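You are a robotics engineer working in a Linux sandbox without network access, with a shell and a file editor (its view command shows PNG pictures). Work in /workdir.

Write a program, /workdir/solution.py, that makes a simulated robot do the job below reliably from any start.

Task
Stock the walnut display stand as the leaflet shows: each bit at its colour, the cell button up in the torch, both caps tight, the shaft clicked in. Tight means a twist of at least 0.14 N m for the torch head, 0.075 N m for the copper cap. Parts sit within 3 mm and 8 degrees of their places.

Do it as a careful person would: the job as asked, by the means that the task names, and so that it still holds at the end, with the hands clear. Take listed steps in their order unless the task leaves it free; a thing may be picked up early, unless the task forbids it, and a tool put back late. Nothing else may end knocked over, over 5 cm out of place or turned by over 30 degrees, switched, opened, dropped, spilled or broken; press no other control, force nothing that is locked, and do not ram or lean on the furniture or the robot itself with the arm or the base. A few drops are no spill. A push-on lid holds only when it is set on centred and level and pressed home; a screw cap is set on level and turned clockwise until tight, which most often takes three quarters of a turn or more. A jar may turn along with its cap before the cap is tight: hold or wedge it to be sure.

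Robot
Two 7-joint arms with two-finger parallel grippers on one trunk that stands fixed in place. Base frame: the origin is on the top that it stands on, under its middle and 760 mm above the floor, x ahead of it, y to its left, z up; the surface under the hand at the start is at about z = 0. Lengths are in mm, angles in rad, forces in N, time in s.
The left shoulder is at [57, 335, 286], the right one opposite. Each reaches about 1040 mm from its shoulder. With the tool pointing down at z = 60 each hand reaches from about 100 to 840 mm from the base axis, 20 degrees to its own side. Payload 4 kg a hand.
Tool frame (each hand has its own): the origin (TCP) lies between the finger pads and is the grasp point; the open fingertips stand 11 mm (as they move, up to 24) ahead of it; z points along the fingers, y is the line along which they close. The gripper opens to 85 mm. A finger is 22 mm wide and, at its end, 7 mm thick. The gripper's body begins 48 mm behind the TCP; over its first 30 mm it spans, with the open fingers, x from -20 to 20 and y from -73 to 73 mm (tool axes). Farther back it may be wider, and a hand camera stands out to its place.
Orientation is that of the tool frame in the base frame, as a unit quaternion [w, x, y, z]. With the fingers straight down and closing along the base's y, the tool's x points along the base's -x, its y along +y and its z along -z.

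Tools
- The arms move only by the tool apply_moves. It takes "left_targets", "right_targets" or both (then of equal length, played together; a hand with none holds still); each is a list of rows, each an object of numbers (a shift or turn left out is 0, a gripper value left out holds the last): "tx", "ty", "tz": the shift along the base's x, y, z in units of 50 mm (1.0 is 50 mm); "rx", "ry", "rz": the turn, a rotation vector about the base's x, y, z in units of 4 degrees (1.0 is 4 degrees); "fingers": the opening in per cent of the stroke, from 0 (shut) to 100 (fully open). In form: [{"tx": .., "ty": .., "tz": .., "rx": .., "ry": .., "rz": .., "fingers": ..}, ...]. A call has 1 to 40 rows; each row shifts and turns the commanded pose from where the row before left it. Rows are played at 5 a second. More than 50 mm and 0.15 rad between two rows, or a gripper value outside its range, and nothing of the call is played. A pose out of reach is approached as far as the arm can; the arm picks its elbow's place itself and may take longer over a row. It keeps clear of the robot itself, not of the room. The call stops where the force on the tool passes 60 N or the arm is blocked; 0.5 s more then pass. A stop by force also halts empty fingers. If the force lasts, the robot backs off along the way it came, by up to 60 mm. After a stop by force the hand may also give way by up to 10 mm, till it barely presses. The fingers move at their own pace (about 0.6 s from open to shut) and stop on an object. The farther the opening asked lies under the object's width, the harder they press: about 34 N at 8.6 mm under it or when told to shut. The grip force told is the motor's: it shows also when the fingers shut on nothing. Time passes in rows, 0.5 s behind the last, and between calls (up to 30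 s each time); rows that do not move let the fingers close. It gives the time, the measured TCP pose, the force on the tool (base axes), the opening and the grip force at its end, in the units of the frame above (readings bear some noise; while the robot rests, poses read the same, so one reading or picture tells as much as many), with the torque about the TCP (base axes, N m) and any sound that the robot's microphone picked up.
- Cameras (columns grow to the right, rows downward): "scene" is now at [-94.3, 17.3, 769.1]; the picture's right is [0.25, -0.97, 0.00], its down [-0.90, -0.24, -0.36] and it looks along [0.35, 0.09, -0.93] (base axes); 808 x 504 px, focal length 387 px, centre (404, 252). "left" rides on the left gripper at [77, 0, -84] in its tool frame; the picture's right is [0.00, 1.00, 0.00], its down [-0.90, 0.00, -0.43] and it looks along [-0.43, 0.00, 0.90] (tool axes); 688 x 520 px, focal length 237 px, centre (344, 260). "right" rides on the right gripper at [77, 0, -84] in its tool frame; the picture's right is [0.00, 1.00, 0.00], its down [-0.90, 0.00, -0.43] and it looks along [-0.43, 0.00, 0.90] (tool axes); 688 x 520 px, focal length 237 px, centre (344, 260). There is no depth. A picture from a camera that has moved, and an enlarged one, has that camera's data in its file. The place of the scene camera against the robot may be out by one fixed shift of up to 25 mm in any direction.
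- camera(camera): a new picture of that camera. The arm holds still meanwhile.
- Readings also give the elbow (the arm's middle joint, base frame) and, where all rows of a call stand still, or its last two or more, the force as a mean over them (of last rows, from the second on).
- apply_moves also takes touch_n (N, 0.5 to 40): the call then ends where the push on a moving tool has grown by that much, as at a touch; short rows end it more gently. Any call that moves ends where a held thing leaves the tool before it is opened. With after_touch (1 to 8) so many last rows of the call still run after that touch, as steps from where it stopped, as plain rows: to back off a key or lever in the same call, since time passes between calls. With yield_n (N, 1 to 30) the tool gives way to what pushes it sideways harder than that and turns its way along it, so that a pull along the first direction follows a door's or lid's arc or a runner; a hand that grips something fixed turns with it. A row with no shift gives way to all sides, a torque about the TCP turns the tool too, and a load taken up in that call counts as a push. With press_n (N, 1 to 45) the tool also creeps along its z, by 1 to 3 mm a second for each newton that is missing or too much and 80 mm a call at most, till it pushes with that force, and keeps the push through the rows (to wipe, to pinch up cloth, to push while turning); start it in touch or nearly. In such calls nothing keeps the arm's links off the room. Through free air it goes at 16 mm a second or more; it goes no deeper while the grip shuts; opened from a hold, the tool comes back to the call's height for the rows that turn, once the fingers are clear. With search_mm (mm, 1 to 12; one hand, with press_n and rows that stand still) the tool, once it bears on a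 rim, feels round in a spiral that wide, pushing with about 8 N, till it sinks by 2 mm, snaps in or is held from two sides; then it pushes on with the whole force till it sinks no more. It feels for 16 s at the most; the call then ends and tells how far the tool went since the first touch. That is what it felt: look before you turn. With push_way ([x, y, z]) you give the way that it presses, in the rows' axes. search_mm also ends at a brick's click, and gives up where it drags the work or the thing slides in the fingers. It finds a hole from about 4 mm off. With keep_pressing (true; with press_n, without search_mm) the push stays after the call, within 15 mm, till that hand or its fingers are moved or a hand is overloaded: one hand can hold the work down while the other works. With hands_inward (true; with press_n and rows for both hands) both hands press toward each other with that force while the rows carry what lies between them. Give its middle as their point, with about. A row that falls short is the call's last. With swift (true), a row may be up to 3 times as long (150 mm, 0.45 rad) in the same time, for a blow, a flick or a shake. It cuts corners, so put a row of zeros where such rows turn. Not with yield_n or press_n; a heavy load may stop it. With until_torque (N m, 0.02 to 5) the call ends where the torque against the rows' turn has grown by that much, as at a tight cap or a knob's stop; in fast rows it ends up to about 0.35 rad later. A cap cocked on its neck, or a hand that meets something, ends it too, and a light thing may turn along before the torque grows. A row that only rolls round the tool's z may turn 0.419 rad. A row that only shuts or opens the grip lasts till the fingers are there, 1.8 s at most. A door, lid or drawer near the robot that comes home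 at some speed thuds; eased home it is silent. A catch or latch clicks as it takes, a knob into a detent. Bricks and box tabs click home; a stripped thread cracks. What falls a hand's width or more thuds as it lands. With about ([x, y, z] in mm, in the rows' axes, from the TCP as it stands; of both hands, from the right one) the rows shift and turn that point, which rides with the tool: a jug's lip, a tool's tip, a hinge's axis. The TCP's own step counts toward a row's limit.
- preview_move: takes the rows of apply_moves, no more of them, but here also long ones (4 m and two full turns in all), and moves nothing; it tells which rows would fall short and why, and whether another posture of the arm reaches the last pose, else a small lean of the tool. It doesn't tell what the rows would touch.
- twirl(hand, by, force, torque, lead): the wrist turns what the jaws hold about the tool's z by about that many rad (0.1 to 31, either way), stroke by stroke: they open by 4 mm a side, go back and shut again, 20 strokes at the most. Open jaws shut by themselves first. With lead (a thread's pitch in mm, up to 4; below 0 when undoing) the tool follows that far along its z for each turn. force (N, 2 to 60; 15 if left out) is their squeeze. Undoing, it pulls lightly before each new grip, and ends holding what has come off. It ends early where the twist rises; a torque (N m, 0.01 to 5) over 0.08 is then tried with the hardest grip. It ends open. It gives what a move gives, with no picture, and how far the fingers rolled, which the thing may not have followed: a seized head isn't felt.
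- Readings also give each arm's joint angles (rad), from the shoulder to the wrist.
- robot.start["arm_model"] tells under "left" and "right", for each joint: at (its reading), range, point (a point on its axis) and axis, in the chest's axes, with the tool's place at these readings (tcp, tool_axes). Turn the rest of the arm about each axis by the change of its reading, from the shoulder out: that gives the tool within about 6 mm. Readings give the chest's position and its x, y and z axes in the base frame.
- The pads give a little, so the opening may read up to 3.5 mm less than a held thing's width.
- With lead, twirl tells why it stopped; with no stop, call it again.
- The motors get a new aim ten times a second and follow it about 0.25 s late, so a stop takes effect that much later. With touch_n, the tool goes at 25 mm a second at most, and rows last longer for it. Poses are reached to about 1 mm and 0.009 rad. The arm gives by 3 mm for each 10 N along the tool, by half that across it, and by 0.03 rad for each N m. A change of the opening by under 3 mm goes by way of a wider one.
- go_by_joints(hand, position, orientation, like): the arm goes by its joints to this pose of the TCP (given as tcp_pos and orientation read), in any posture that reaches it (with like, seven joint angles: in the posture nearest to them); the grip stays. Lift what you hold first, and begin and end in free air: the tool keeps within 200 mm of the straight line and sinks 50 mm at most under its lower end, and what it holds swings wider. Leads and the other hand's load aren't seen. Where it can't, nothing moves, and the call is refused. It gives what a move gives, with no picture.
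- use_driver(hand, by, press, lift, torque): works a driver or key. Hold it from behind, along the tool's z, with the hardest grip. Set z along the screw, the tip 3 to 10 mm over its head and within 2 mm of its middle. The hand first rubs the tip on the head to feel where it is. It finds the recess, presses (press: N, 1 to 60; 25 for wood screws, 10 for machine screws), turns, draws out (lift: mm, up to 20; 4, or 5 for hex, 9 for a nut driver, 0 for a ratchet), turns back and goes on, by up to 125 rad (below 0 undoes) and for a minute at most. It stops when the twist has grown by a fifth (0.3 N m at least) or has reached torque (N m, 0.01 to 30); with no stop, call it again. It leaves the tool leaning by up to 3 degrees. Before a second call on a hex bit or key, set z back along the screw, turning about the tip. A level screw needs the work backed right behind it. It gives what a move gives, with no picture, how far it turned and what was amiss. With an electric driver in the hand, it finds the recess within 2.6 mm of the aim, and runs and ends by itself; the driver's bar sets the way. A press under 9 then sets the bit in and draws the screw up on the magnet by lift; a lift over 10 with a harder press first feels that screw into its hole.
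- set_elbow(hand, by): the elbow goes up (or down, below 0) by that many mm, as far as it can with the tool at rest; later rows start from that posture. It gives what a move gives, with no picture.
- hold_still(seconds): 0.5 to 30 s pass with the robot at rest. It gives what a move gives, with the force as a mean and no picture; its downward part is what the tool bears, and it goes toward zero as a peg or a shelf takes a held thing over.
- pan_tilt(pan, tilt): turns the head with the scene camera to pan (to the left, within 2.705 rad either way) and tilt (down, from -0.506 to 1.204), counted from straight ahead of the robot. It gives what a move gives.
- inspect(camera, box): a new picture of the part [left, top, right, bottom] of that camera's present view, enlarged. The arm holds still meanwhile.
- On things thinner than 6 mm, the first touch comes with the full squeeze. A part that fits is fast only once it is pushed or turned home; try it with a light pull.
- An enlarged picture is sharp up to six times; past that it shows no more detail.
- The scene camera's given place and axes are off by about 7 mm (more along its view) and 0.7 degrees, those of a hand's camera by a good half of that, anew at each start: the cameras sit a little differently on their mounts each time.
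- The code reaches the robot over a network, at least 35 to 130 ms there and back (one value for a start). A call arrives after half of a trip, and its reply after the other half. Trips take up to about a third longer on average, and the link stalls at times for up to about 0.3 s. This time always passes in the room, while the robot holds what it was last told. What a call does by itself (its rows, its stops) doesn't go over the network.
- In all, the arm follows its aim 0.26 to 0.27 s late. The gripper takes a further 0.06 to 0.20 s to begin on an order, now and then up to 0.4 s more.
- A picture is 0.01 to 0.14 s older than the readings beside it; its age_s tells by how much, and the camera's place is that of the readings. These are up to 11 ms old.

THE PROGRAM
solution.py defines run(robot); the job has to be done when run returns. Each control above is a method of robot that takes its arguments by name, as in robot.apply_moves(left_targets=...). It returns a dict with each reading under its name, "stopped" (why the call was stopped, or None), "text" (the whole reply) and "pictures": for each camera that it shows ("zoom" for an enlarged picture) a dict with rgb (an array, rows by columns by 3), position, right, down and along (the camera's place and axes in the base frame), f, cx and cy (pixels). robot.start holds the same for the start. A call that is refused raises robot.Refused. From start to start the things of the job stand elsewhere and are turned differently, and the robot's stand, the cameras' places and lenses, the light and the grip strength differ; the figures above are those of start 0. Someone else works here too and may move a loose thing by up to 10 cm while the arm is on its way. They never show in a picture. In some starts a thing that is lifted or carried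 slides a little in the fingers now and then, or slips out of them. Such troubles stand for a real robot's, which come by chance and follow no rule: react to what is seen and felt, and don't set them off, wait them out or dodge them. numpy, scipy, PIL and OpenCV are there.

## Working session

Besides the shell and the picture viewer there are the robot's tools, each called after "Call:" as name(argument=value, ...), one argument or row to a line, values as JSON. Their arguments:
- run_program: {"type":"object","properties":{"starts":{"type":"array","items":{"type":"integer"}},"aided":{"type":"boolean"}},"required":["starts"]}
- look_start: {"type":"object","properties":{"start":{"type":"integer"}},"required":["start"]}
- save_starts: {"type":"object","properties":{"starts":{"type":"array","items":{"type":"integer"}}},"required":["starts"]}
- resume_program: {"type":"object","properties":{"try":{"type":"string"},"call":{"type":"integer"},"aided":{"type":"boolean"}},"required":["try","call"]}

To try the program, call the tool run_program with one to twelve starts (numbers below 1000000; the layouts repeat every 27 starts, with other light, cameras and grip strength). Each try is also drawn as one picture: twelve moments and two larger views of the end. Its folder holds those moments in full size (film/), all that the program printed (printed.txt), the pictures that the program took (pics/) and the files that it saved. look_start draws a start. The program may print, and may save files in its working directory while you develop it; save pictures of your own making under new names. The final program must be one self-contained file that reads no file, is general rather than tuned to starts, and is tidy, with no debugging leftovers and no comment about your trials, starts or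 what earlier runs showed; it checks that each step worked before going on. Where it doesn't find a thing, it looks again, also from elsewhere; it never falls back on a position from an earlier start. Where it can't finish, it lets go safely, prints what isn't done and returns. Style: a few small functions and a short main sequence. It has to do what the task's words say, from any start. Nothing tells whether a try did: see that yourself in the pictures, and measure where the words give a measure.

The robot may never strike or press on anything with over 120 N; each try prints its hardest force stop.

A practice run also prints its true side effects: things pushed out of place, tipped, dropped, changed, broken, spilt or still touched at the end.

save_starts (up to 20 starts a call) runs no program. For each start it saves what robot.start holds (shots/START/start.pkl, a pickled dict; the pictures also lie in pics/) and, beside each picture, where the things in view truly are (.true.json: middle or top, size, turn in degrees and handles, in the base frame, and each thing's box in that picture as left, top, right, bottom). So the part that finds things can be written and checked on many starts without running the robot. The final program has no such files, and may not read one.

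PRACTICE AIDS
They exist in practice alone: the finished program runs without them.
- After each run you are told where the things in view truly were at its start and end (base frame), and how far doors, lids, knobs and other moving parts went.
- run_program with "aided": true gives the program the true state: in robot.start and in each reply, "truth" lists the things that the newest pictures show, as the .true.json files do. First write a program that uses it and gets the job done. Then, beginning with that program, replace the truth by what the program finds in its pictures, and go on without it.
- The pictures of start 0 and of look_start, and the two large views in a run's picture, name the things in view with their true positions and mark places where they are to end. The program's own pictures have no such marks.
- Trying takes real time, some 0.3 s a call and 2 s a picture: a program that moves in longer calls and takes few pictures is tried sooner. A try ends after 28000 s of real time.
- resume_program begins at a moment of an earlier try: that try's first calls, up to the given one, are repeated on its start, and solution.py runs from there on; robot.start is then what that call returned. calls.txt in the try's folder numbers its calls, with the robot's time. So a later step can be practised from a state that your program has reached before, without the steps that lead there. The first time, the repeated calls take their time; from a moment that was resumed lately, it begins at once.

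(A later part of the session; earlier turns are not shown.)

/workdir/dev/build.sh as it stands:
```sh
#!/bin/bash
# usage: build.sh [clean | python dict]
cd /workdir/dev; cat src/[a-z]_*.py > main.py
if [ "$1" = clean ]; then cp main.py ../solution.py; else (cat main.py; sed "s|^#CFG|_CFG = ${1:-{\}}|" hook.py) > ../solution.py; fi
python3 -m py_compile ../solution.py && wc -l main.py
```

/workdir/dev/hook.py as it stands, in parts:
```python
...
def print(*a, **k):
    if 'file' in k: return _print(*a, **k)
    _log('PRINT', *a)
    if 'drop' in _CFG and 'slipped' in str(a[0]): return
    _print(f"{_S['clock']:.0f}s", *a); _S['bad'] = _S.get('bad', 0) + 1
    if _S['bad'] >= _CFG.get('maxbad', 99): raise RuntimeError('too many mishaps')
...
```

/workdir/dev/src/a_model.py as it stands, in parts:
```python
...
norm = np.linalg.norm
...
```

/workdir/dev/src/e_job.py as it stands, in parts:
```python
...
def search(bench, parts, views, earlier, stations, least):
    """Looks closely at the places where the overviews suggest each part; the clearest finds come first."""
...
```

Call:
resume_program(
  try="026_start151",
  call=2,
)

```text
start 151: the program ran to its end; ended at 22 s after 134 calls; force stops 0; side effects: none; picture: runs/027_start151/film.png
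truly, at the start (base frame, mm): walnut display stand middle [231.0, 24.0, 16.0], turned -92.0 degrees; torch barrel middle [279.0, -155.0, 41.0], turned -90.0 degrees; driver handle middle [408.0, 295.0, 39.0], turned -13.0 degrees; copper capsule middle [131.0, -364.0, 26.0], turned -55.0 degrees; pocket pen middle [265.0, -227.0, 65.0], turned -90.0 degrees; mini pry bar middle [285.0, -255.0, 55.0], turned -90.0 degrees; purple cell middle [443.0, -214.0, 33.0], turned 72.0 degrees; bit rail middle [160.0, 261.0, 27.0], turned -90.0 degrees; long red bit middle [201.0, 261.0, 30.0], turned -90.0 degrees; long orange bit middle [239.0, 219.0, 30.0], turned -90.0 degrees; long yellow bit middle [239.0, 303.0, 30.0], turned -90.0 degrees; long green bit middle [201.0, 303.0, 30.0], turned -90.0 degrees; long blue bit middle [239.0, 261.0, 30.0], turned -90.0 degrees; long white bit middle [201.0, 219.0, 30.0], turned -90.0 degrees; brass compass middle [167.0, -171.0, 28.0], turned -90.0 degrees; brass token middle [165.0, -242.0, 23.0], turned -90.0 degrees
truly, at the end (base frame, mm): walnut display stand middle [231.0, 24.0, 16.0], turned -92.0 degrees; torch barrel middle [279.0, -155.0, 41.0], turned -90.0 degrees; driver handle middle [408.0, 295.0, 39.0], turned -13.0 degrees; copper capsule middle [131.0, -364.0, 26.0], turned -55.0 degrees; pocket pen middle [265.0, -227.0, 65.0], turned -90.0 degrees; mini pry bar middle [285.0, -255.0, 55.0], turned -90.0 degrees; purple cell middle [443.0, -214.0, 33.0], turned 72.0 degrees; bit rail middle [160.0, 261.0, 27.0], turned -90.0 degrees; long red bit middle [201.0, 261.0, 30.0], turned -90.0 degrees; long orange bit middle [239.0, 219.0, 30.0], turned -90.0 degrees; long yellow bit middle [239.0, 303.0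, 30.0], turned -90.0 degrees; long green bit middle [201.0, 303.0, 30.0], turned -90.0 degrees; long blue bit middle [239.0, 261.0, 30.0], turned -90.0 degrees; long white bit middle [201.0, 219.0, 30.0], turned -90.0 degrees; brass compass middle [167.0, -171.0, 28.0], turned -90.0 degrees; brass token middle [165.0, -242.0, 23.0], turned -90.0 degrees
```

```bash
cd /workdir/dev; ./build.sh "{'maxbad':10}"; cat ../runs/027_start151/log.txt; grep -E "^\[.* r (apply|go_by)" ../runs/026_start151/log.txt | awk '{n=substr($0,2,4)+0} n<91' | tail -1 | cut -c1-130; grep -E "^\[.* r (apply|go_by)" ../runs/026_start154/log.txt | awk '{n=substr($0,2,4)+0} n<436' | tail -1 | cut -c1-130
```

```text
2074 main.py
real 85 case 0 ["r4 bot's body 20.0", "r4 bot's body 20.0", "r4 bot's body 20.0", "r4 bot's body 20.0"]
real 85 case 1 ['ok', 'ok', 'ok', 'ok']
real 85 case 2 ['ok', 'ok', 'ok', 'ok']
real 85 case 3 ['ok', 'ok', 'ok', 'ok']
real 34 case 0 ['ok', 'ok', 'ok', 'ok']
real 34 case 1 ['ok', 'ok', 'ok', 'ok']
real 34 case 2 ['ok', 'ok', 'ok', 'ok']
real 34 case 3 ['ok', 'ok', 'ok', 'ok']
real 26 case 0 ['ok', 'ok', 'ok', 'ok']
real 26 case 1 ['ok', 'ok', 'ok', 'ok']
real 26 case 2 ['ok', 'ok', 'ok', 'ok']
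real 26 case 3 ['ok', 'ok', 'ok', 'ok']
real 13 case 0 ['ok', 'ok', 'ok', 'ok']
real 13 case 1 ['ok', 'ok', 'ok', 'ok']
real 13 case 2 ['ok', 'ok', 'ok', 'ok']
real 13 case 3 ['ok', 'ok', 'ok', 'ok']
real 0 case 0 ['ok', 'ok', 'ok', 'ok']
real 0 case 1 ['ok', 'ok', 'ok', 'ok']
real 0 case 2 ['ok', 'ok', 'ok', 'ok']
real 0 case 3 ['ok', 'ok', 'ok', 'ok']
open 13 (-20, 160, 124, 180, 52) limit 86.5 r27 bot's body 4.0 nearest 60.5 [11. -6. 24.]
open 13 (-20, 160, 124, 0, 52) limit 85.5 r31 bot's body 3.0 nearest 59.5 [-11.   6.  24.]
open 13 (-20, 160, 110, 180, 52) limit 86.5 r27 bot's body 4.0 nearest 60.2 [11.  6. 24.]
open 13 (-20, 160, 138, 0, 52) limit 84.0 r32 bot's body 4.0 nearest 59.9 [-11.   6.  24.]
open 13 (-20, 126, 124, 180, 52) limit 88.0 r26 bot's body 3.0 nearest 58.6 [ 11. -14.  24.]
open 13 (-20, -174, 124, 180, 52) limit 89.0 r26 bot's body 4.0 nearest 59.3 [11. 14. 24.]
open 13 (-60, 120, 124, 180, 52) limit 82.5 r30 bot's body 5.0 nearest 56.5 [11.  6. 24.]
open 13 (20, 200, 124, 180, 52) limit 87.5 r27 bot's body 5.0 nearest 61.5 [11.  6. 24.]
open 13 (55, 200, 130, 180, 27) limit 76.0 r32 bot's body 6.0 nearest 47.2 [ 11. -14.  24.]
open 13 (-15, 92, 124, 180, 52) limit 85.0 r29 bot's body 5.0 nearest 56.8 [ 14. -36. -22.]
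open 13 (-15, 92, 110, 180, 52) limit 84.0 r29 bot's body 4.0 nearest 59.4 [ 14. -36. -22.]
open 13 (-20, 160, 124, 180, 130) limit 85.5 r27 bot's body 3.0 nearest 59.5 [11. -6. 24.]
open 13 (-20, 160, 124, 180, 200) limit 86.0 r27 bot's body 6.0 nearest 60.0 [11. -6. 24.]
open 13 (-15, 92, 124, 180, 130) limit 85.0 r29 bot's body 5.0 nearest 56.8 [ 14. -36. -22.]
open 13 (-15, 92, 124, 180, 190) limit 84.0 r29 bot's body 4.0 nearest 55.9 [ 14. -36. -22.]
open 26 (-20, 160, 124, 180, 52) limit 85.0 r28 bot's body 5.0 nearest 60.5 [ 11. -13.  24.]
open 26 (-20, 160, 124, 0, 52) limit 85.0 r32 bot's body 5.0 nearest 60.5 [-11.  13.  24.]
open 26 (-20, 160, 110, 180, 52) limit 85.0 r28 bot's body 5.0 nearest 60.2 [ 11. -13.  24.]
open 26 (-20, 160, 138, 0, 52) limit 82.5 r33 bot's body 5.0 nearest 59.8 [-11.  13.  24.]
open 26 (-20, 126, 124, 180, 52) limit 91.5 r25 bot's body 4.0 nearest 58.7 [ 11. -20.  24.]
open 26 (-20, -174, 124, 180, 52) limit 91.5 r25 bot's body 4.0 nearest 59.7 [11. 20. 24.]
open 26 (-60, 120, 124, 180, 52) limit 81.5 r30 bot's body 4.0 nearest 57.1 [11. 13. 24.]
open 26 (20, 200, 124, 180, 52) limit 85.5 r27 bot's body 3.0 nearest 61.0 [ 11. -13.  24.]
open 26 (55, 200, 130, 180, 27) limit 79.0 r30 bot's body 4.0 nearest 46.7 [ 11. -20.  24.]
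open 26 (-15, 92, 124, 180, 52) limit 91.0 r27 bot's body 6.0 nearest 57.6 [ 14. -43. -22.]
open 26 (-15, 92, 110, 180, 52) limit 90.5 r26 bot's body 3.0 nearest 60.8 [ 14. -43. -22.]
open 26 (-20, 160, 124, 180, 130) limit 85.0 r28 bot's body 5.0 nearest 60.5 [ 11. -13.  24.]
open 26 (-20, 160, 124, 180, 200) limit 84.0 r27 bot's body 4.0 nearest 59.5 [ 11. -13.  24.]
open 26 (-15, 92, 124, 180, 130) limit 91.0 r27 bot's body 6.0 nearest 57.6 [ 14. -43. -22.]
open 26 (-15, 92, 124, 180, 190) limit 91.0 r27 bot's body 6.0 nearest 57.6 [ 14. -43. -22.]
open 60 (-20, 160, 124, 180, 52) limit 74.0 r32 bot's body 4.0 nearest 60.1 [ 11. -30.  19.]
open 60 (-20, 160, 124, 0, 52) limit 74.0 r36 bot's body 4.0 nearest 60.1 [-11.  30.  19.]
open 60 (-20, 160, 110, 180, 52) limit 73.0 r32 bot's body 3.0 nearest 59.5 [ 11. -30.  19.]
open 60 (-20, 160, 138, 0, 52) limit 73.0 r36 bot's body 3.0 nearest 60.1 [-11.  30.  19.]
open 60 (-20, 126, 124, 180, 52) limit 93.0 r24 bot's body 3.0 nearest 57.1 [ 11. -37.  19.]
open 60 (-20, -174, 124, 180, 52) limit 91.5 r25 bot's body 4.0 nearest 60.4 [11. 37. 19.]
open 60 (-60, 120, 124, 180, 52) limit 71.5 r34 bot's body 4.0 nearest 57.9 [ 11. -30.  19.]
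open 60 (20, 200, 124, 180, 52) limit 74.0 r32 bot's body 4.0 nearest 60.1 [11. 30. 19.]
open 60 (55, 200, 130, 180, 27) limit 86.5 r27 bot's body 4.0 nearest 50.7 [ 11. -37.  19.]
open 60 (-15, 92, 124, 180, 52) limit 105.0 r21 bot's body 5.0 nearest 59.2 [ 11. -43.  12.]
open 60 (-15, 92, 110, 180, 52) limit 104.0 r21 bot's body 4.0 nearest 58.5 [ 11. -43.  12.]
open 60 (-20, 160, 124, 180, 130) limit 74.0 r32 bot's body 4.0 nearest 60.1 [ 11. -30.  19.]
open 60 (-20, 160, 124, 180, 200) limit 74.0 r31 bot's body 4.0 nearest 60.1 [ 11. -30.  19.]
open 60 (-15, 92, 124, 180, 130) limit 105.0 r21 bot's body 5.0 nearest 59.2 [ 11. -43.  12.]
open 60 (-15, 92, 124, 180, 190) limit 105.0 r21 bot's body 5.0 nearest 59.2 [ 11. -43.  12.]
[ 72  177.9]    r apply 23  [288.5, -520.0, 331.1] F [0.0, 0.2, -0.5] o 34.3 j7 1.2 
[418  980.8]    r apply 8  [289.6, -518.0, 328.8] F [-0.6, -0.5, -0.5] o 73.1 j7 1.2 
```

```bash
cd /workdir/dev; n=$(grep -n "===== pry bar" ../runs/026_start139/log.txt | head -1 | cut -d[ -f2 | cut -c1-3); W=200 ./lg 026_start139 $n 520 | awk '/===== pry bar/{f=1} /===== bit rail/{f=0} f' | grep -v "slide \|find_board" | head -150
```

```text
[262 671.3] ===== pry bar
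[264 671.3] plan_move pry bar right cost 4.4 pick(335.2,-351.6,77.5 z>-90 t165.0 r0) put(284.3,-173.7,82.5 z>-86 t165.0 r0) span 6.0 to stand drop 0
[265 672.9] r 2 [284.0,-126.2,243.5] F [0.0,-0.3,-0.1] o 20.8 j7 -0.9 
[266 679.2] r go_by 0 [284.2,-125.3,242.6] F [-0.5,-0.5,0.4] o 20.8 j7 -0.5 
[267 682.3] r 12 [334.9,-350.7,147.1] F [-0.5,-0.2,-0.4] o 34.8 j7 1.1 
[269 682.3] support ['pry bar'] 0.60
[270 684.2] r 2 {'touch_n': 6} [334.7,-350.6,139.7] F [-0.1,0.8,0.4] o 14.9 j7 1.1 
[271 687.4] r 13 {'touch_n': 4} [335.1,-350.7,76.7] F [-0.1,0.3,-0.7] o 14.9 j7 0.9 
[272 688.5] r 1 [335.0,-350.7,76.7] F [0.2,-0.5,0.4] o 6.4 j7 0.9 
[273 689.7] r 3 [335.3,-350.4,97.9] F [-0.2,-0.2,0.0] o 6.7 j7 1.0 
[274 692.2] r 9 [283.9,-173.6,136.3] F [0.0,-0.3,-0.6] o 5.7 j7 0.5 
[275 692.2] fit_roll fit_load pry bar 0.55 moved [-0.12 -0.11 0.03] [ 0.1 -0.03 -0.03]
[275 692.2] take_aim (284.2,-173.1,81.9 z>-85 t165.0 r0)
[276 694.3] r 6 {'touch_n': 5} [283.9,-173.4,107.1] F [0.4,-0.8,-1.0] o 5.7 j7 0.5 
[277 696.5] r 17 {'touch_n': 5} [283.9,-173.2,102.7] F [-0.1,-0.1,0.7] o 5.7 j7 0.5 @ 8: TOUCH
[278 696.5] fit_roll fit_load pry bar 0.00 moved [ 0. -0. 0.] [-0. 0. -0.]
[278 696.5] take_aim (284.2,-173.1,81.9 z>-85 t165.0 r0)
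[279 697.5] r 1 {'touch_n': 5} [283.9,-173.4,107.0] F [-0.6,1.0,-0.2] o 5.7 j7 0.5 
[280 699.6] r 17 {'touch_n': 5} [283.7,-173.3,102.8] F [0.5,-0.2,0.0] o 5.7 j7 0.5 @ 8: TOUCH
[281 699.6] fit_roll fit_load pry bar 0.00 moved [-0. 0. -0.] [ 0. -0. 0.]
[281 699.6] take_aim (284.2,-173.1,81.9 z>-85 t165.0 r0)
[282 700.6] r 1 {'touch_n': 5} [284.3,-172.2,107.0] F [0.3,0.4,-0.6] o 5.7 j7 0.5 
[283 702.3] r 17 {'touch_n': 5} [284.8,-172.4,102.8] F [0.0,-0.2,0.6] o 5.7 j7 0.5 @ 6: TOUCH
[284 702.3] fit_roll fit_load pry bar 0.00 moved [-0. 0. -0.] [-0. 0. -0.]
[284 702.3] take_aim (284.2,-173.1,81.9 z>-85 t165.0 r0)
[285 703.3] r 1 {'touch_n': 5} [284.2,-173.6,106.7] F [-0.5,0.8,-0.8] o 5.7 j7 0.5 
[286 705.1] r 16 {'touch_n': 5} [283.8,-173.2,102.7] F [-0.5,-0.6,0.1] o 5.7 j7 0.5 @ 6: TOUCH
[287 705.1] fit_roll fit_load pry bar 0.00 moved [ 0. -0. 0.] [-0. -0. -0.]
[287 705.1] take_aim (284.2,-173.1,81.9 z>-85 t165.0 r0)
[288 706.2] r 1 {'touch_n': 5} [284.5,-172.6,106.7] F [0.0,0.4,-0.4] o 5.7 j7 0.5 
[289 708.1] r 16 {'touch_n': 5} [284.5,-171.9,102.9] F [0.8,-1.6,0.3] o 5.7 j7 0.5 @ 7: TOUCH
[290 708.1] fit_roll fit_load pry bar 0.00 moved [-0. -0. 0.] [ 0. 0. -0.]
[290 708.1] take_aim (284.2,-173.1,81.9 z>-85 t165.0 r0)
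[291 709.0] r 1 {'touch_n': 5} [284.0,-173.4,106.5] F [-0.7,0.4,-0.2] o 5.7 j7 0.5 
[292 710.8] r 16 {'touch_n': 5} [284.1,-173.8,102.9] F [-0.6,0.4,0.2] o 5.7 j7 0.5 @ 6: TOUCH
[293 710.8] fit_roll fit_load pry bar 0.00 moved [-0. 0. 0.] [ 0. -0. 0.]
[293 710.8] take_aim (284.2,-173.1,81.9 z>-85 t165.0 r0)
[294 711.7] r 1 {'touch_n': 5} [283.1,-173.3,107.4] F [1.5,0.6,-0.6] o 5.7 j7 0.5 
[295 713.8] r 17 {'touch_n': 5} [283.1,-173.4,102.7] F [-0.5,0.8,-0.5] o 5.7 j7 0.5 @ 7: TOUCH
[296 713.8] fit_roll fit_load pry bar 0.00 moved [-0. 0. 0.] [ 0. -0. 0.]
[296 713.8] take_aim (284.2,-173.1,81.9 z>-85 t165.0 r0)
[297 714.7] r 1 {'touch_n': 5} [285.1,-173.8,106.7] F [-1.4,-0.7,0.0] o 5.7 j7 0.5 
[298 716.6] r 16 {'touch_n': 5} [285.3,-173.0,102.7] F [-0.6,0.1,0.9] o 5.7 j7 0.5 @ 7: TOUCH
[299 716.6] fit_roll fit_load pry bar 0.00 moved [-0. 0. 0.] [0. 0. 0.]
[299 716.6] take_aim (284.2,-173.1,81.9 z>-85 t165.0 r0)
[300 717.9] r 2 {'touch_n': 5} [283.9,-172.0,106.7] F [-0.3,-2.1,0.0] o 5.7 j7 0.5 
[301 719.8] r 16 {'touch_n': 5} [284.1,-170.8,102.9] F [0.0,-0.8,0.8] o 5.7 j7 0.5 @ 7: TOUCH
[302 719.8] fit_roll fit_load pry bar 0.00 moved [-0. 0. -0.] [ 0. -0. 0.]
[302 719.8] take_aim (284.2,-173.1,81.9 z>-85 t165.0 r0)
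[303 720.9] r 2 {'touch_n': 5} [284.8,-174.2,106.9] F [-1.0,2.9,0.6] o 5.7 j7 0.5 
[304 723.0] r 17 {'touch_n': 5} [284.1,-174.9,102.7] F [-0.3,-0.3,0.7] o 5.7 j7 0.5 @ 7: TOUCH
[305 723.0] fit_roll fit_load pry bar 0.00 moved [-0. -0. 0.] [-0. -0. -0.]
[305 723.0] take_aim (284.2,-173.1,81.9 z>-85 t165.0 r0)
[306 724.2] r 2 {'touch_n': 5} [283.5,-171.3,106.8] F [0.9,-2.2,-0.6] o 5.7 j7 0.5 
[307 726.1] r 17 {'touch_n': 5} [284.5,-170.0,103.0] F [-0.2,-1.4,1.0] o 5.7 j7 0.5 @ 7: TOUCH
[308 726.1] fit_roll fit_load pry bar 0.00 moved [0. 0. 0.] [-0. 0. -0.]
[308 726.1] take_aim (284.2,-173.1,81.9 z>-85 t165.0 r0)
[309 727.2] r 2 {'touch_n': 5} [284.2,-174.9,107.5] F [0.0,2.1,-1.8] o 5.7 j7 0.5 
[310 729.2] r 17 {'touch_n': 5} [283.9,-176.6,103.2] F [0.6,1.8,-0.4] o 5.7 j7 0.5 @ 7: TOUCH
[311 729.2] fit_roll fit_load pry bar 0.00 moved [ 0. -0. -0.] [ 0. -0. 0.]
[311 729.2] take_aim (284.2,-173.1,81.9 z>-85 t165.0 r0)
[312 730.6] r 10 {'touch_n': 10} [284.4,-176.8,103.1] F [0.0,1.3,0.4] o 5.7 j7 0.5 @ 3: TOUCH
[312 730.6] insert pry bar False off [ 0.2 -3.67 21.16] depth 22
[313 731.3] r 1 [284.1,-177.4,112.4] F [0.6,-0.3,-0.8] o 5.7 j7 0.5 
[314 732.5] r 3 [284.3,-173.9,137.2] F [-0.3,1.1,-1.1] o 5.7 j7 0.5 
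[315 732.5] fit_roll fit_load pry bar 0.58 moved [-0.04 0.16 0.01] [-0.1 0. 0.03]
[315 732.5] take_aim (284.1,-173.1,81.9 z>-86 t165.0 r0)
[316 734.4] r 7 {'touch_n': 5} [284.3,-173.8,124.4] F [-1.3,0.5,-0.2] o 5.7 j7 0.5 @ 5: TOUCH
[317 734.4] fit_roll fit_load pry bar 0.61 moved [-0.03 -0.02 0.01] [ 0.01 -0.01 -0. ]
[317 734.4] fit_swing pry bar moved [ 1. -0. -0.27]
[317 734.4] take_aim (284.1,-172.8,81.9 z>-86 t164.0 r0)
[318 735.6] r 4 {'touch_n': 5} [284.4,-173.4,124.4] F [-0.1,0.5,0.0] o 5.7 j7 0.5 @ 2: TOUCH
[319 735.6] fit_roll fit_load pry bar 0.58 moved [-0.07 -0.03 0.02] [ 0.01 -0.02 -0. ]
[319 735.6] fit_swing pry bar moved [-1. 0. 0.27]
[319 735.6] take_aim (284.2,-173.0,81.9 z>-86 t165.0 r0)
[320 736.8] r 4 {'touch_n': 5} [284.2,-173.3,124.4] F [-0.4,0.7,1.4] o 5.7 j7 0.5 @ 2: TOUCH
[321 736.8] fit_roll fit_load pry bar 0.60 moved [-0.04 -0.04 0.01] [ 0.02 -0.01 -0.01]
[321 736.8] take_aim (284.2,-173.0,81.9 z>-86 t165.1 r0)
[322 738.0] r 4 {'touch_n': 5} [284.2,-173.3,124.4] F [0.1,-0.2,0.3] o 5.7 j7 0.5 @ 2: TOUCH
[323 738.0] fit_roll fit_load pry bar 0.60 moved [-0.06 -0.07 0.02] [ 0.04 -0.02 -0.01]
[323 738.0] take_aim (284.2,-173.0,81.9 z>-85 t165.1 r0)
[324 739.2] r 4 {'touch_n': 5} [284.2,-173.2,124.2] F [0.3,0.6,1.1] o 5.7 j7 0.5 @ 2: TOUCH
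[325 739.2] fit_roll fit_load pry bar 0.60 moved [-0.03 -0.09 0.01] [ 0.04 -0.01 -0.01]
[325 739.2] take_aim (284.2,-172.9,81.9 z>-85 t165.1 r0)
[326 740.5] r 4 {'touch_n': 5} [284.2,-173.2,124.2] F [0.2,1.1,0.4] o 5.7 j7 0.5 @ 2: TOUCH
[327 740.5] fit_roll fit_load pry bar 0.61 moved [-0.03 -0.05 0.01] [ 0.03 -0.01 -0.01]
[327 740.5] take_aim (284.2,-172.9,81.9 z>-85 t165.1 r1)
[328 741.6] r 4 {'touch_n': 5} [284.1,-173.4,124.1] F [0.3,-0.5,-0.2] o 5.7 j7 0.5 @ 2: TOUCH
[329 741.6] fit_roll fit_load pry bar 0.60 moved [-0.04 -0.03 0.01] [ 0.03 -0.01 -0.01]
[329 741.6] take_aim (284.2,-172.9,81.9 z>-85 t165.1 r1)
[330 742.8] r 4 {'touch_n': 5} [284.1,-173.5,124.1] F [1.0,0.7,0.4] o 5.7 j7 0.5 @ 2: TOUCH
[331 742.8] fit_roll fit_load pry bar 0.61 moved [-0.06 -0.04 0.02] [ 0.03 -0.02 -0.01]
[331 742.8] take_aim (284.2,-172.9,81.9 z>-85 t165.1 r1)
[332 744.0] r 4 {'touch_n': 5} [284.3,-173.5,124.1] F [-0.3,-0.2,-0.4] o 5.7 j7 0.5 @ 2: TOUCH
[333 744.0] fit_roll fit_load pry bar 0.60 moved [-0.05 -0.05 0.01] [ 0.04 -0.02 -0.01]
[333 744.0] take_aim (284.2,-172.8,81.9 z>-85 t165.2 r1)
[334 745.2] r 4 {'touch_n': 5} [284.1,-173.6,124.0] F [-0.3,0.5,1.2] o 5.7 j7 0.5 @ 2: TOUCH
[335 745.2] fit_roll fit_load pry bar 0.60 moved [-0.02 -0.02 0. ] [ 0.02 -0.01 -0.01]
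[335 745.2] fit_swing pry bar moved [ 1.25 -0. -0.33]
[335 745.2] take_aim (284.2,-172.5,81.8 z>-85 t163.9 r1)
[336 746.4] r 4 {'touch_n': 5} [284.1,-173.6,124.0] F [0.7,-0.5,1.1] o 5.7 j7 0.5 @ 2: TOUCH
[337 746.4] fit_roll fit_load pry bar 0.60 moved [-0.04 -0.01 0.01] [ 0.02 -0.01 -0. ]
[337 746.4] take_aim (284.2,-172.5,81.8 z>-85 t163.9 r1)
[338 747.5] r 4 {'touch_n': 5} [284.2,-173.4,124.0] F [-0.9,0.8,1.0] o 5.7 j7 0.5 @ 2: TOUCH
[339 747.5] fit_roll fit_load pry bar 0.60 moved [-0.03 -0.01 0.01] [ 0.02 -0.01 -0. ]
[339 747.5] take_aim (284.1,-172.5,81.8 z>-85 t163.9 r1)
[340 749.0] r 19 {'touch_n': 10} [284.3,-173.6,123.7] F [-0.4,0.2,0.7] o 5.7 j7 0.5 @ 4: TOUCH
[340 749.0] insert pry bar False off [ 0.18 -0.5 41.76] depth 22
[341 749.8] r 1 [284.2,-173.7,133.6] F [0.6,0.6,-0.8] o 5.7 j7 0.5 
[342 752.2] r 9 [334.7,-350.5,122.8] F [-0.7,-0.2,-0.8] o 5.7 j7 1.0 
[343 752.2] fit_roll fit_load pry bar 0.66 moved [ 0.62 -0.1 -0.15] [ 0.14 0.27 -0.04]
[343 752.2] take_aim (334.6,-350.7,76.9 z>-89 t163.6 r2)
[344 754.0] r 7 {'touch_n': 5} [335.1,-350.7,110.6] F [0.4,-0.6,1.2] o 5.7 j7 0.9 @ 5: TOUCH
[345 754.0] fit_roll fit_load pry bar 0.68 moved [ 0.45 0.03 -0.11] [ 0.02 0.2 -0.01]
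[345 754.0] take_aim (334.6,-350.9,76.9 z>-88 t163.4 r2)
[346 755.2] r 4 {'touch_n': 5} [335.0,-350.6,110.6] F [-0.2,-0.3,0.7] o 5.7 j7 0.9 @ 2: TOUCH
[347 755.2] fit_roll fit_load pry bar 0.67 moved [ 0.29 -0.01 -0.08] [ 0.02 0.12 -0.01]
[347 755.2] take_aim (334.5,-351.1,76.9 z>-88 t163.3 r2)
[348 756.4] r 4 {'touch_n': 5} [335.1,-350.3,110.5] F [-0.5,0.2,-0.1] o 5.7 j7 0.9 @ 2: TOUCH
[349 756.4] fit_roll fit_load pry bar 0.66 moved [ 0.36 -0.07 -0.1 ] [ 0.06 0.15 -0.02]
[349 756.4] take_aim (334.5,-351.3,76.9 z>-88 t163.1 r2)
[350 757.5] r 4 {'touch_n': 5} [334.9,-350.3,110.4] F [0.1,1.0,0.4] o 5.7 j7 0.9 @ 2: TOUCH
[351 757.5] fit_roll fit_load pry bar 0.66 moved [ 0.31 -0.05 -0.09] [ 0.05 0.13 -0.01]
[351 757.5] take_aim (334.5,-351.4,76.8 z>-88 t163.0 r2)
[352 758.7] r 4 {'touch_n': 5} [335.1,-350.6,110.3] F [-1.2,-0.6,0.9] o 5.7 j7 0.9 @ 2: TOUCH
[353 758.7] fit_roll fit_load pry bar 0.65 moved [ 0.3 -0.05 -0.08] [ 0.06 0.13 -0.02]
[353 758.7] take_aim (334.5,-351.6,76.8 z>-88 t162.9 r2)
[354 759.9] r 4 {'touch_n': 5} [334.9,-350.3,110.3] F [0.4,0.4,0.6] o 5.7 j7 0.9 @ 2: TOUCH
[355 759.9] fit_roll fit_load pry bar 0.66 moved [ 0.1 0.04 -0.04] [-0.02 0.05 0. ]
[355 759.9] take_aim (334.5,-351.6,76.8 z>-88 t162.8 r2)
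[356 761.0] r 4 {'touch_n': 5} [334.8,-350.2,110.1] F [0.4,-0.3,0.6] o 5.7 j7 0.9 @ 2: TOUCH
[357 761.0] fit_roll fit_load pry bar 0.69 moved [ 0.3 0.05 -0.09] [-0.03 0.14 0.01]
[357 761.0] take_aim (334.5,-351.7,76.8 z>-88 t162.7 r2)
[358 762.2] r 4 {'touch_n': 5} [334.6,-350.0,110.2] F [-0.5,0.1,0.8] o 5.7 j7 0.9 @ 2: TOUCH
[359 762.2] fit_roll fit_load pry bar 0.66 moved [ 0.28 -0.06 -0.09] [ 0.03 0.12 -0.01]
[359 762.2] take_aim (334.5,-351.9,76.8 z>-88 t162.6 r2)
[360 763.4] r 4 {'touch_n': 5} [335.0,-349.6,110.2] F [0.1,-0.5,1.6] o 5.7 j7 0.9 @ 2: TOUCH
[361 763.4] fit_roll fit_load pry bar 0.70 moved [ 0.29 0.05 -0.08] [-0.02 0.14 0.01]
[361 763.4] take_aim (334.5,-352.0,76.8 z>-88 t162.4 r2)
[362 764.5] r 4 {'touch_n': 5} [334.9,-350.2,110.0] F [0.2,0.5,0.7] o 5.7 j7 0.9 @ 2: TOUCH
[363 764.5] fit_roll fit_load pry bar 0.69 moved [ 0.36 0.14 -0.1 ] [-0.12 0.17 0.04]
[363 764.5] take_aim (334.5,-352.2,76.8 z>-89 t162.3 r2)
[364 765.8] r 4 {'touch_n': 5} [335.1,-349.8,109.9] F [0.7,0.3,0.6] o 5.7 j7 0.9 @ 2: TOUCH
[365 765.8] fit_roll fit_load pry bar 0.70 moved [ 0.31 0.03 -0.1 ] [-0.03 0.15 0.01]
[365 765.8] take_aim (334.5,-352.3,76.8 z>-89 t162.1 r2)
[366 766.9] r 4 {'touch_n': 5} [334.9,-350.5,109.9] F [-0.8,0.5,-0.8] o 5.7 j7 0.9 @ 2: TOUCH
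[367 766.9] fit_roll fit_load pry bar 0.70 moved [ 0.46 0.06 -0.13] [-0.06 0.22 0.02]
[367 766.9] take_aim (334.5,-352.5,76.8 z>-89 t161.9 r1)
[368 768.3] r 15 {'touch_n': 10} [335.1,-350.6,109.5] F [0.5,-0.1,1.5] o 5.7 j7 0.9 @ 3: TOUCH
[368 768.3] insert pry bar False off [ 0.48 0.11 32.65] depth 12.0
```

```bash
cd /workdir/dev; W=200 ./lg 026_start146 | awk '/===== copper cap/{f=1} /--- survey copper cap/{f=0} f' | head -30; cat > t49.py <<'E'
# insertion statistics
import re,glob,sys,collections,numpy as np
rows=[]
for f in sorted(sum((glob.glob(f'/workdir/runs/{r}_start*/log.txt') for r in sys.argv[1:]),[])):
    fits=[]
    for l in open(f):
        m=re.search(r'fit_load ([a-z ]+) ([\d.]+) moved \[([^\]]*)\]',l)
        if m: fits.append((float(m[2]),np.linalg.norm(np.array(m[3].split(),float))))
        m=re.search(r'^\[ *(\d+).*(insert|set_on) ([a-z ]+) (True|False) off \[([^\]]*)\]',l)
        if m: rows.append((f.split('/')[3],int(m[1]),m[3],m[4],float(m[5].split()[2]),fits)); fits=[]
        if 'PRINT' in l: fits=[]
by=collections.defaultdict(list)
for r in rows: by['bit' if r[2].endswith(' bit') else r[2]].append(r)
for k,v in by.items():
    z=np.array([r[4] for r in v if r[3]=='True']); s=np.array([r[5][0][0] for r in v if r[5]])
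    print(f"{k:16s} n {len(v):3d} looks {dict(sorted(collections.Counter(len(r[5]) for r in v).items()))} z {np.percentile(z,[0,5,50,95,100]).round(1)} sup {np.percentile(s,[0,10,50]).round(2)}")
for r in rows:
    if r[3]=='False' or len(r[5])>2 or any(x[1]>2 for x in r[5]): print(r[0][:3]+'s'+r[0][9:],*r[1:5],' '.join(f'{a:.2f}/{b:.1f}' for a,b in r[5]))
E
python3 t49.py 023 024 026 | head -70
```

```text
[ 96 215.9] ===== copper capsule
[ 98 215.9] plan_move copper capsule left cost 6.9 pick(219.1,-301.2,58.3 y-150.0 t180.0) put(211.1,-28.7,63.3 y79.0 t180.0) span 17.0 to stand drop 0
[ 99 221.0] l 17 [218.4,-301.3,130.1] F [0.3,0.1,1.7] o 46.1 j7 -2.0 
[101 221.0] slide beige tray 0.61 (222.9,-254.7,0.0 y-90.0 t0.0)
[101 221.0] support ['copper capsule'] 0.41
[102 223.9] l 9 {'touch_n': 6} [219.1,-300.8,87.0] F [0.2,0.3,-0.7] o 26.1 j7 -2.0 
[103 225.7] l 6 {'touch_n': 4} [220.0,-300.0,56.9] F [0.3,-0.2,-0.1] o 26.1 j7 -2.0 
[104 226.8] l 1 [219.9,-300.0,57.3] F [-0.9,0.1,0.8] o 17.0 j7 -2.0 
[105 228.0] l 3 [220.1,-301.0,77.3] F [0.0,-0.2,-0.4] o 17.0 j7 -2.0 
[106 232.6] l 19 [210.9,-30.8,114.9] F [0.4,0.9,-0.2] o 17.0 j7 -0.1 
[107 232.6] slide stand 0.69 (183.6,-22.9,0.0 y-100.9 t0.0)
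[107 232.6] fit_roll fit_load copper capsule 0.47 moved [-0.28 0.05 0.01] [-0.12 0.12 -0. ]
[107 232.6] take_aim (210.8,-29.5,62.3 y79.1 t179.8)
[108 234.6] l 6 {'touch_n': 5} [212.5,-30.7,85.1] F [0.3,0.1,-0.3] o 17.0 j7 -0.2 
[109 238.2] l 16 {'touch_n': 5} [211.3,-29.6,62.3] F [-0.2,-0.4,0.0] o 17.0 j7 -0.2 @ 15: TOUCH
[109 238.2] insert copper capsule True off [ 0.49 -0.15 -0.02] depth 22
[110 239.2] l 1 [212.7,-29.4,62.3] F [-0.2,0.7,0.3] o 27.4 j7 -0.2 
[111 240.9] l 5 [212.5,-29.2,133.6] F [-0.1,0.1,-0.3] o 27.4 j7 -0.1 
[112 240.9] refit copper capsule 0.49 (211.9,-27.7,10.0 y137.9 t0.0)
[112 240.9] ===== cell
[113 247.2] l 16 [291.7,518.1,331.1] F [0.1,-0.4,-0.3] o 27.4 j7 0.2 
[115 247.2] plan_move cell right cost 4.4 pick(375.8,-287.6,60.3 z>137 t165.0 r-180) put(234.0,72.9,109.3 z>-176 t165.0 r180) span 18.0 to torch barrel drop 34
[116 251.6] r 14 [377.1,-287.9,128.8] F [-0.3,0.1,-0.1] o 47.3 j7 2.8 
[118 251.6] support ['cell'] 0.43
[118 251.6] refit cell 0.71 (372.9,-285.6,0.0 y123.4 t0.0)
[118 251.6] refit cell 0.51 (372.1,-284.8,63.5 y117.8 t180.0)
[118 251.6] refit_loose cell 0.71 (372.9,-285.6,0.0 y123.4 t0.0)
[119 254.2] r 7 {'touch_n': 6} [375.4,-288.0,99.4] F [0.2,0.5,0.2] o 27.0 j7 2.9 
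[120 256.4] r 8 {'touch_n': 4} [375.0,-288.6,60.6] F [-0.1,0.5,-1.2] o 27.0 j7 2.8 
[121 257.4] r 1 [374.9,-288.7,60.8] F [0.3,-0.3,0.4] o 17.6 j7 2.8 
torch barrel     n  31 looks {1: 24, 2: 5, 4: 1, 10: 1} z [-0.4 -0.3  0.2  1.9  3. ] sup [0.41 0.47 0.54]
driver handle    n  32 looks {1: 30, 3: 1, 4: 1} z [-1.3 -0.4  0.6  2.4  2.8] sup [0.38 0.46 0.55]
copper capsule   n  46 looks {1: 41, 2: 1, 11: 2, 13: 2} z [-2.5 -0.3  0.1  1.7  3.1] sup [0.24 0.38 0.47]
cell             n  30 looks {1: 22, 2: 7, 3: 1} z [-3.2 -2.8 -2.  -0.5 -0.2] sup [0.5  0.53 0.64]
copper cap       n  30 looks {1: 8, 2: 22} z [-0.7  0.1  0.8  1.6  1.9] sup [0.22 0.31 0.48]
torch head       n  30 looks {1: 11, 2: 19} z [-1.2 -0.5  0.2  1.9  4.6] sup [0.39 0.49 0.56]
extension shaft  n  30 looks {1: 29, 3: 1} z [-17.8 -16.7  -4.2   0.3   1. ] sup [0.36 0.41 0.47]
pen              n  31 looks {1: 31} z [-0.5 -0.4  0.2  1.9  2.7] sup [0.44 0.52 0.63]
pry bar          n  37 looks {1: 31, 2: 2, 13: 4} z [-0.7 -0.6  0.1  0.9  1.4] sup [0.35 0.47 0.58]
bit rail         n  40 looks {1: 38, 2: 2} z [-0.5 -0.4  0.4  1.6  2.3] sup [0.26 0.41 0.64]
bit              n 181 looks {1: 141, 2: 27, 3: 5, 4: 1, 6: 2, 7: 1, 11: 2, 12: 1, 13: 1} z [-1.5 -0.6 -0.   1.   4.1] sup [0.17 0.34 0.44]
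compass          n  29 looks {1: 27, 2: 2} z [-0.4 -0.3  0.2  0.9  1. ] sup [0.41 0.47 0.52]
token            n  28 looks {1: 25, 2: 3} z [-6.7 -0.5  0.2  1.1  2.8] sup [0.   0.3  0.52]
023s66 331 red bit False 5.69 0.32/0.4
023s66 342 red bit True -0.02 0.38/0.2 0.47/0.1 0.47/0.0
023s70 238 cell True -0.17 0.67/2.8
023s73 104 driver handle True 1.14 0.43/0.3 0.53/0.2 0.55/0.1 0.56/0.1
023s75 267 cell True -0.49 0.79/2.2 0.74/0.1 0.61/0.4
023s75 375 pen True 2.66 0.67/2.9
023s75 475 orange bit True 0.8 0.37/0.2 0.49/0.3 0.55/0.3
023s78 98 driver handle True 2.43 0.64/2.8
023s78 422 blue bit True -0.27 0.40/0.4 0.28/0.1 0.34/0.6 0.37/0.1 0.37/0.2 0.38/0.0 0.34/0.0 0.26/0.2 0.33/0.1 0.24/0.1 0.28/0.5
023s79 216 copper capsule False 23.88 0.54/0.7 0.60/0.5 0.65/0.3 0.66/0.2 0.64/0.3 0.60/0.3 0.61/0.3 0.63/0.2 0.62/0.1 0.61/0.2 0.62/0.1
023s79 250 copper capsule False 22.9 0.61/0.3 0.60/0.1 0.63/0.1 0.62/0.1 0.61/0.1 0.65/0.1 0.61/0.2 0.62/0.1 0.62/0.1 0.59/0.1 0.62/0.1
023s79 591 blue bit True 0.03 0.56/0.4 0.59/0.2 0.59/0.1
023s79 613 white bit True 0.37 0.59/0.7 0.68/0.3 0.69/0.1
024s101 217 extension shaft True -16.06 0.36/0.3 0.36/0.3 0.40/0.1
024s101 364 orange bit True -0.18 0.24/0.0 0.26/0.2 0.31/0.1 0.28/0.1 0.17/0.3 0.34/0.3 0.31/0.3 0.33/0.3 0.33/0.4 0.33/0.4 0.37/0.2 0.29/0.2
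024s101 395 yellow bit True 0.29 0.52/0.5 0.54/0.2 0.50/0.5 0.57/0.3 0.55/0.2 0.54/0.1
024s102 88 driver handle True -1.33 0.55/4.1
024s102 204 copper capsule False 22.89 0.27/0.8 0.32/0.4 0.32/0.4 0.30/0.3 0.38/0.2 0.33/0.4 0.38/0.5 0.37/0.6 0.36/0.5 0.32/0.6 0.33/0.6 0.37/0.3 0.34/0.9
024s102 245 copper capsule False 23.27 0.34/0.8 0.35/0.5 0.31/0.4 0.32/0.3 0.31/0.4 0.30/0.4 0.29/0.2 0.26/0.2 0.22/0.2 0.23/0.3 0.27/0.1 0.24/0.2 0.25/0.1
024s102 250 copper capsule False 8.29 0.24/0.3
024s102 256 copper capsule False 8.95 0.28/0.4
024s102 364 copper capsule True 0.24 0.52/2.3
024s102 410 copper cap True 0.82 0.54/2.3 0.58/0.3
024s105 94 driver handle True 2.11 0.62/2.4
024s105 511 white bit True -0.47 0.35/0.3 0.37/2.5
024s67 94 driver handle True 0.14 0.50/0.3 0.55/0.5 0.56/0.3
024s67 392 token True 2.77 0.58/2.9
024s68 381 white bit True 0.59 0.34/0.3 0.38/0.7 0.38/0.3 0.45/0.0 0.43/0.1 0.44/0.0 0.40/0.0
024s72 201 extension shaft True -0.28 0.41/11.4
024s72 517 white bit False 14.07 0.47/1.1 0.41/0.1 0.30/0.2 0.36/0.2 0.39/0.1 0.34/0.1 0.34/0.2 0.39/0.1 0.33/0.0 0.37/0.1 0.35/0.1 0.32/0.1 0.35/0.1
024s80 232 pen True 2.26 0.69/2.5
024s84 253 pen False 11.06 0.53/1.0
024s84 403 white bit True -0.06 0.33/0.3 0.43/2.3
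024s98 72 torch barrel True -0.06 0.59/3.5 0.46/0.4
024s98 90 driver handle True 2.44 0.52/2.8
024s98 185 torch head True -0.66 0.65/4.1 0.65/0.1
024s98 429 bit rail False 4.23 0.30/4.3
026s136 95 torch barrel True 1.49 0.47/0.1 0.54/0.2 0.47/0.3 0.50/0.3 0.47/0.5 0.48/0.5 0.50/0.3 0.50/0.3 0.53/0.3 0.46/0.4
026s139 122 cell True -0.52 0.68/2.1
026s139 259 pen True 0.91 0.72/2.2
026s139 312 pry bar False 21.16 0.55/0.2 0.00/0.0 0.00/0.0 0.00/0.0 0.00/0.0 0.00/0.0 0.00/0.0 0.00/0.0 0.00/0.0 0.00/0.0 0.00/0.0 0.00/0.0 0.00/0.0
026s139 340 pry bar False 41.76 0.58/0.2 0.61/0.0 0.58/0.1 0.60/0.1 0.60/0.1 0.60/0.1 0.61/0.1 0.60/0.1 0.61/0.1 0.60/0.1 0.60/0.0 0.60/0.0 0.60/0.0
026s139 368 pry bar False 32.65 0.66/0.6 0.68/0.5 0.67/0.3 0.66/0.4 0.66/0.3 0.65/0.3 0.66/0.1 0.69/0.3 0.66/0.3 0.70/0.3 0.69/0.4 0.70/0.3 0.70/0.5
026s139 396 pry bar False 31.47 0.67/0.5 0.68/0.3 0.68/0.3 0.69/0.3 0.66/0.3 0.65/0.2 0.66/0.2 0.67/0.3 0.66/0.2 0.64/0.3 0.68/0.4 0.69/0.3 0.65/0.5
026s140 95 driver handle True 2.41 0.64/2.5
026s140 321 red bit True -0.3 0.17/0.2 0.28/0.1 0.30/0.5 0.25/0.4 0.28/0.5 0.19/0.2 0.15/0.9 0.24/0.3 0.26/0.1 0.24/0.2 0.23/0.1
026s142 317 yellow bit True 1.2 0.51/1.4 0.57/0.1 0.56/0.0
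026s145 90 driver handle True 2.29 0.61/2.5
026s145 283 red bit True -0.13 0.44/0.5 0.37/1.0 0.46/0.2 0.47/0.2 0.45/0.1 0.44/0.1
026s146 228 torch head True -1.15 0.59/3.5 0.54/0.0
026s146 360 yellow bit True 3.44 0.40/3.8
026s151 86 driver handle True 1.98 0.67/2.4
026s154 78 torch barrel True 0.67 0.57/0.3 0.53/0.3 0.52/0.4 0.54/0.4
026s154 189 torch head True 4.62 0.50/0.7 0.58/5.5
026s154 249 pry bar True -0.73 0.65/22.7
026s157 84 driver handle True 2.12 0.59/2.2
026s157 409 compass True -0.13 0.58/4.1
```

```bash
cd /workdir/dev; cat > t50.py <<'E'
import re,glob,sys,numpy as np
out=[]
for f in sorted(sum((glob.glob(f'/workdir/runs/{r}_start*/log.txt') for r in sys.argv[1:]),[])):
    for sec in open(f).read().split('===== ')[1:]:
        name=sec.split('\n')[0].strip()
        if not name.endswith(' bit') : continue
        sec=sec.split(' insert ')[0]
        pl=re.search(r'plan_move .*? (left|right) cost ([\d.]+) pick\((.*?)\) put\((.*?)\)',sec)
        if not pl or 'PRINT' in sec: continue
        sup=re.search(r"support \['"+name+r"'\] ([\d.]+)",sec); ref=re.search(r'refit '+name+r' ([\d.]+)',sec)
        looks=re.findall(r'fit_load [a-z ]+ ([\d.]+)',sec); aims=re.findall(r'take_aim \(([-\d.]+),([-\d.]+)',sec)
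        ops=[float(o) for o in re.findall(r' o ([\d.]+) ',sec)]; o=[x for x in ops if x<9]
        pos=re.findall(r"touch_n.: \d+\} \[([-\d.]+), ([-\d.]+), ([-\d.]+)\]",sec)
        az=re.search(r'z>(-?\d+) t([\d.]+) r(-?\d+)',pl[4]); 
        ang=(int(az[1])+int(az[3])) if az else float(re.search(r'y(-?[\d.]+)',pl[4])[1])
        cam=-np.array([np.cos(np.radians(ang)),np.sin(np.radians(ang))])
        d=np.array(pos[-1][:2],float)-np.array(aims[0],float)
        acc=bool(ref) and float(ref[1])>=float(sup[1])+.08
        out.append((len(looks),acc,f"{f.split('/')[3]} {name} {pl[1]} put {pl[4].split(' ',1)[1]} sup {sup[1]} refit {ref and ref[1]} acc {acc} o {o[0]} looks {len(looks)} first {looks[0]} final-first along {d@cam:.1f} across {cam[0]*d[1]-cam[1]*d[0]:.1f}",o[0],pl[4].split(' ',1)[1]))
for o in sorted(out,key=lambda o:-o[0])[:14]: print(o[2])
for acc in (True,False):
    n=np.array([o[0] for o in out if o[1]==acc]); print('refit accepted',acc,len(n),(n>1).mean().round(2),(n>3).mean().round(2))
import collections
g=collections.defaultdict(list)
for o in out: m=re.search(r't([\d.]+)( r(-?\d+))?',o[4]); g[(round(float(m[1])),abs(int(m[3] or 0)))].append(o[0])
for k,v in sorted(g.items()): v=np.array(v); print(k,len(v),(v>1).mean().round(2),(v>3).mean().round(2))
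for lo,hi in((0,6),(6,6.5),(6.5,6.8),(6.8,9)):
    v=np.array([o[0] for o in out if lo<=o[3]<hi]); print('open',lo,hi,len(v),(v>1).mean().round(2),(v>3).mean().round(2))
E
python3 t50.py 022 023 024 026 | head -40; W=200 ./lg 026_start146 | awk '/===== copper cap$/{f=1} /--- survey copper cap/{f=0} f' | head -14
```

```text
[132 274.9] ===== copper cap
[133 282.1] r 19 [288.3,-521.9,330.2] F [-0.6,0.1,-0.9] o 27.6 j7 1.2 
[135 282.1] plan_move copper cap left cost 6.8 pick(218.9,-256.7,46.2 y120.0 t180.0) put(212.4,-27.5,85.5 y108.1 t180.0) span 20.0 to copper capsule drop 0
[136 283.3] l 2 [293.1,517.2,401.9] F [0.6,-0.4,0.2] o 27.4 j7 0.4 
[137 289.9] l go_by 0 [292.2,517.9,401.6] F [-0.3,-0.2,0.4] o 27.4 j7 1.2 
[138 295.2] l 23 [221.1,-256.2,124.8] F [0.0,-0.4,0.3] o 49.6 j7 -0.6 
[140 295.2] slide beige tray 0.64 (223.2,-255.1,0.0 y-89.9 t0.0)
[140 295.2] support ['copper cap'] 0.52
[141 298.5] l 11 {'touch_n': 6} [218.4,-256.0,70.4] F [-0.5,-1.0,0.6] o 29.6 j7 -0.6 
[142 299.9] l 5 {'touch_n': 4} [218.6,-256.2,58.4] F [-0.2,0.7,-0.2] o 29.6 j7 -0.6 @ 5: TOUCH
[143 301.2] l 1 [218.6,-256.3,58.7] F [0.1,-0.5,1.0] o 33.6 j7 -0.6 
[144 302.8] l 5 [218.7,-256.0,125.3] F [-0.7,-0.2,0.4] o 33.6 j7 -0.6 
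[144 302.8] PRINT copper cap: the copper cap was missed by the fingersTraceback (most recent call last):
  File "/workdir/dev/t50.py", line 17, in <module>
    d=np.array(pos[-1][:2],float)-np.array(aims[0],float)
                                           ~~~~^^^
IndexError: list index out of range
```

```bash
cd /workdir/dev; sed -i "s/^        d=np.array(pos/        if not aims or not o or not sup: continue\n        d=np.array(pos/" t50.py; python3 t50.py 022 023 024 026 2>&1 | head -40; W=200 ./lg 026_start146 145 190 | grep "copper cap" | head
```

```text
024_start72 white bit left put z>70 t165.0 r0 sup 0.43 refit None acc False o 6.4 looks 13 first 0.47 final-first along -4.8 across -0.2
024_start101 orange bit left put z>73 t138.0 r180 sup 0.39 refit None acc False o 6.4 looks 12 first 0.24 final-first along 3.6 across 1.3
023_start78 blue bit right put y72.6 t180.0 sup 0.47 refit None acc False o 6.3 looks 11 first 0.40 final-first along -1.3 across 0.1
026_start140 red bit left put z>149 t165.0 r180 sup 0.33 refit 0.41 acc False o 6.5 looks 11 first 0.17 final-first along 3.1 across 0.6
024_start68 white bit left put z>94 t165.0 r0 sup 0.42 refit None acc False o 6.2 looks 7 first 0.34 final-first along 0.3 across 1.6
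024_start101 yellow bit left put z>73 t152.0 r0 sup 0.52 refit None acc False o 6.5 looks 6 first 0.52 final-first along -2.3 across 0.2
026_start145 red bit left put z>68 t152.0 r0 sup 0.50 refit None acc False o 6.9 looks 6 first 0.44 final-first along -1.7 across 0.2
026_start158 red bit left put z>128 t165.0 r180 sup 0.34 refit 0.45 acc True o 7.0 looks 4 first 0.20 final-first along -0.7 across 0.3
023_start75 orange bit left put z>96 t138.0 r0 sup 0.61 refit None acc False o 6.2 looks 3 first 0.37 final-first along -0.5 across -0.3
023_start79 blue bit left put z>73 t152.0 r0 sup 0.57 refit None acc False o 6.3 looks 3 first 0.56 final-first along 1.3 across 0.5
023_start79 white bit left put z>58 t138.0 r0 sup 0.42 refit None acc False o 6.3 looks 3 first 0.59 final-first along 0.2 across -0.6
026_start142 yellow bit left put z>78 t152.0 r0 sup 0.53 refit None acc False o 6.3 looks 3 first 0.51 final-first along -0.2 across -0.2
023_start66 green bit left put z>82 t152.0 r0 sup 0.60 refit None acc False o 6.4 looks 2 first 0.47 final-first along 0.4 across -0.4
023_start66 blue bit right put y-98.1 t180.0 sup 0.51 refit None acc False o 6.7 looks 2 first 0.44 final-first along -0.1 across -0.2
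refit accepted True 2 1.0 0.5
refit accepted False 169 0.21 0.04
(138, 0) 4 0.5 0.0
(138, 180) 1 1.0 1.0
(152, 0) 75 0.17 0.03
(152, 180) 3 0.33 0.0
(165, 0) 26 0.31 0.08
(165, 180) 21 0.24 0.1
(180, 0) 41 0.2 0.02
open 0 6 1 0.0 0.0
open 6 6.5 93 0.26 0.04
open 6.5 6.8 59 0.15 0.03
open 6.8 9 18 0.28 0.11
[156 325.8] leads_for copper cap [[251,-249,28]]
[165 370.6] examine copper cap 0.58 sup 0.66 views 3 (250.7,-249.1,19.7 y149.4 t0.5)
[165 370.6] settle copper cap None (250.7,-249.2,19.0 y149.4 t0.0)
[168 384.1] refit copper cap 0.64 (250.6,-249.1,19.0 y152.8 t0.0)
[168 384.1] refit copper cap 0.52 (249.4,-249.9,37.0 y148.5 t180.0)
[168 384.1] refit_loose copper cap 0.64 (250.6,-249.1,19.0 y152.8 t0.0)
[168 384.1] settle copper cap None (250.6,-249.1,19.0 y152.8 t0.0)
[171 391.4] plan_move copper cap left cost 7.1 pick(250.6,-249.1,46.2 y122.8 t180.0) put(212.0,-28.0,85.5 y108.0 t180.0) span 20.0 to copper capsule drop 0
[174 396.9] support ['copper cap'] 0.39
[174 396.9] refit copper cap 0.60 (250.1,-248.8,19.0 y146.9 t0.0)
```

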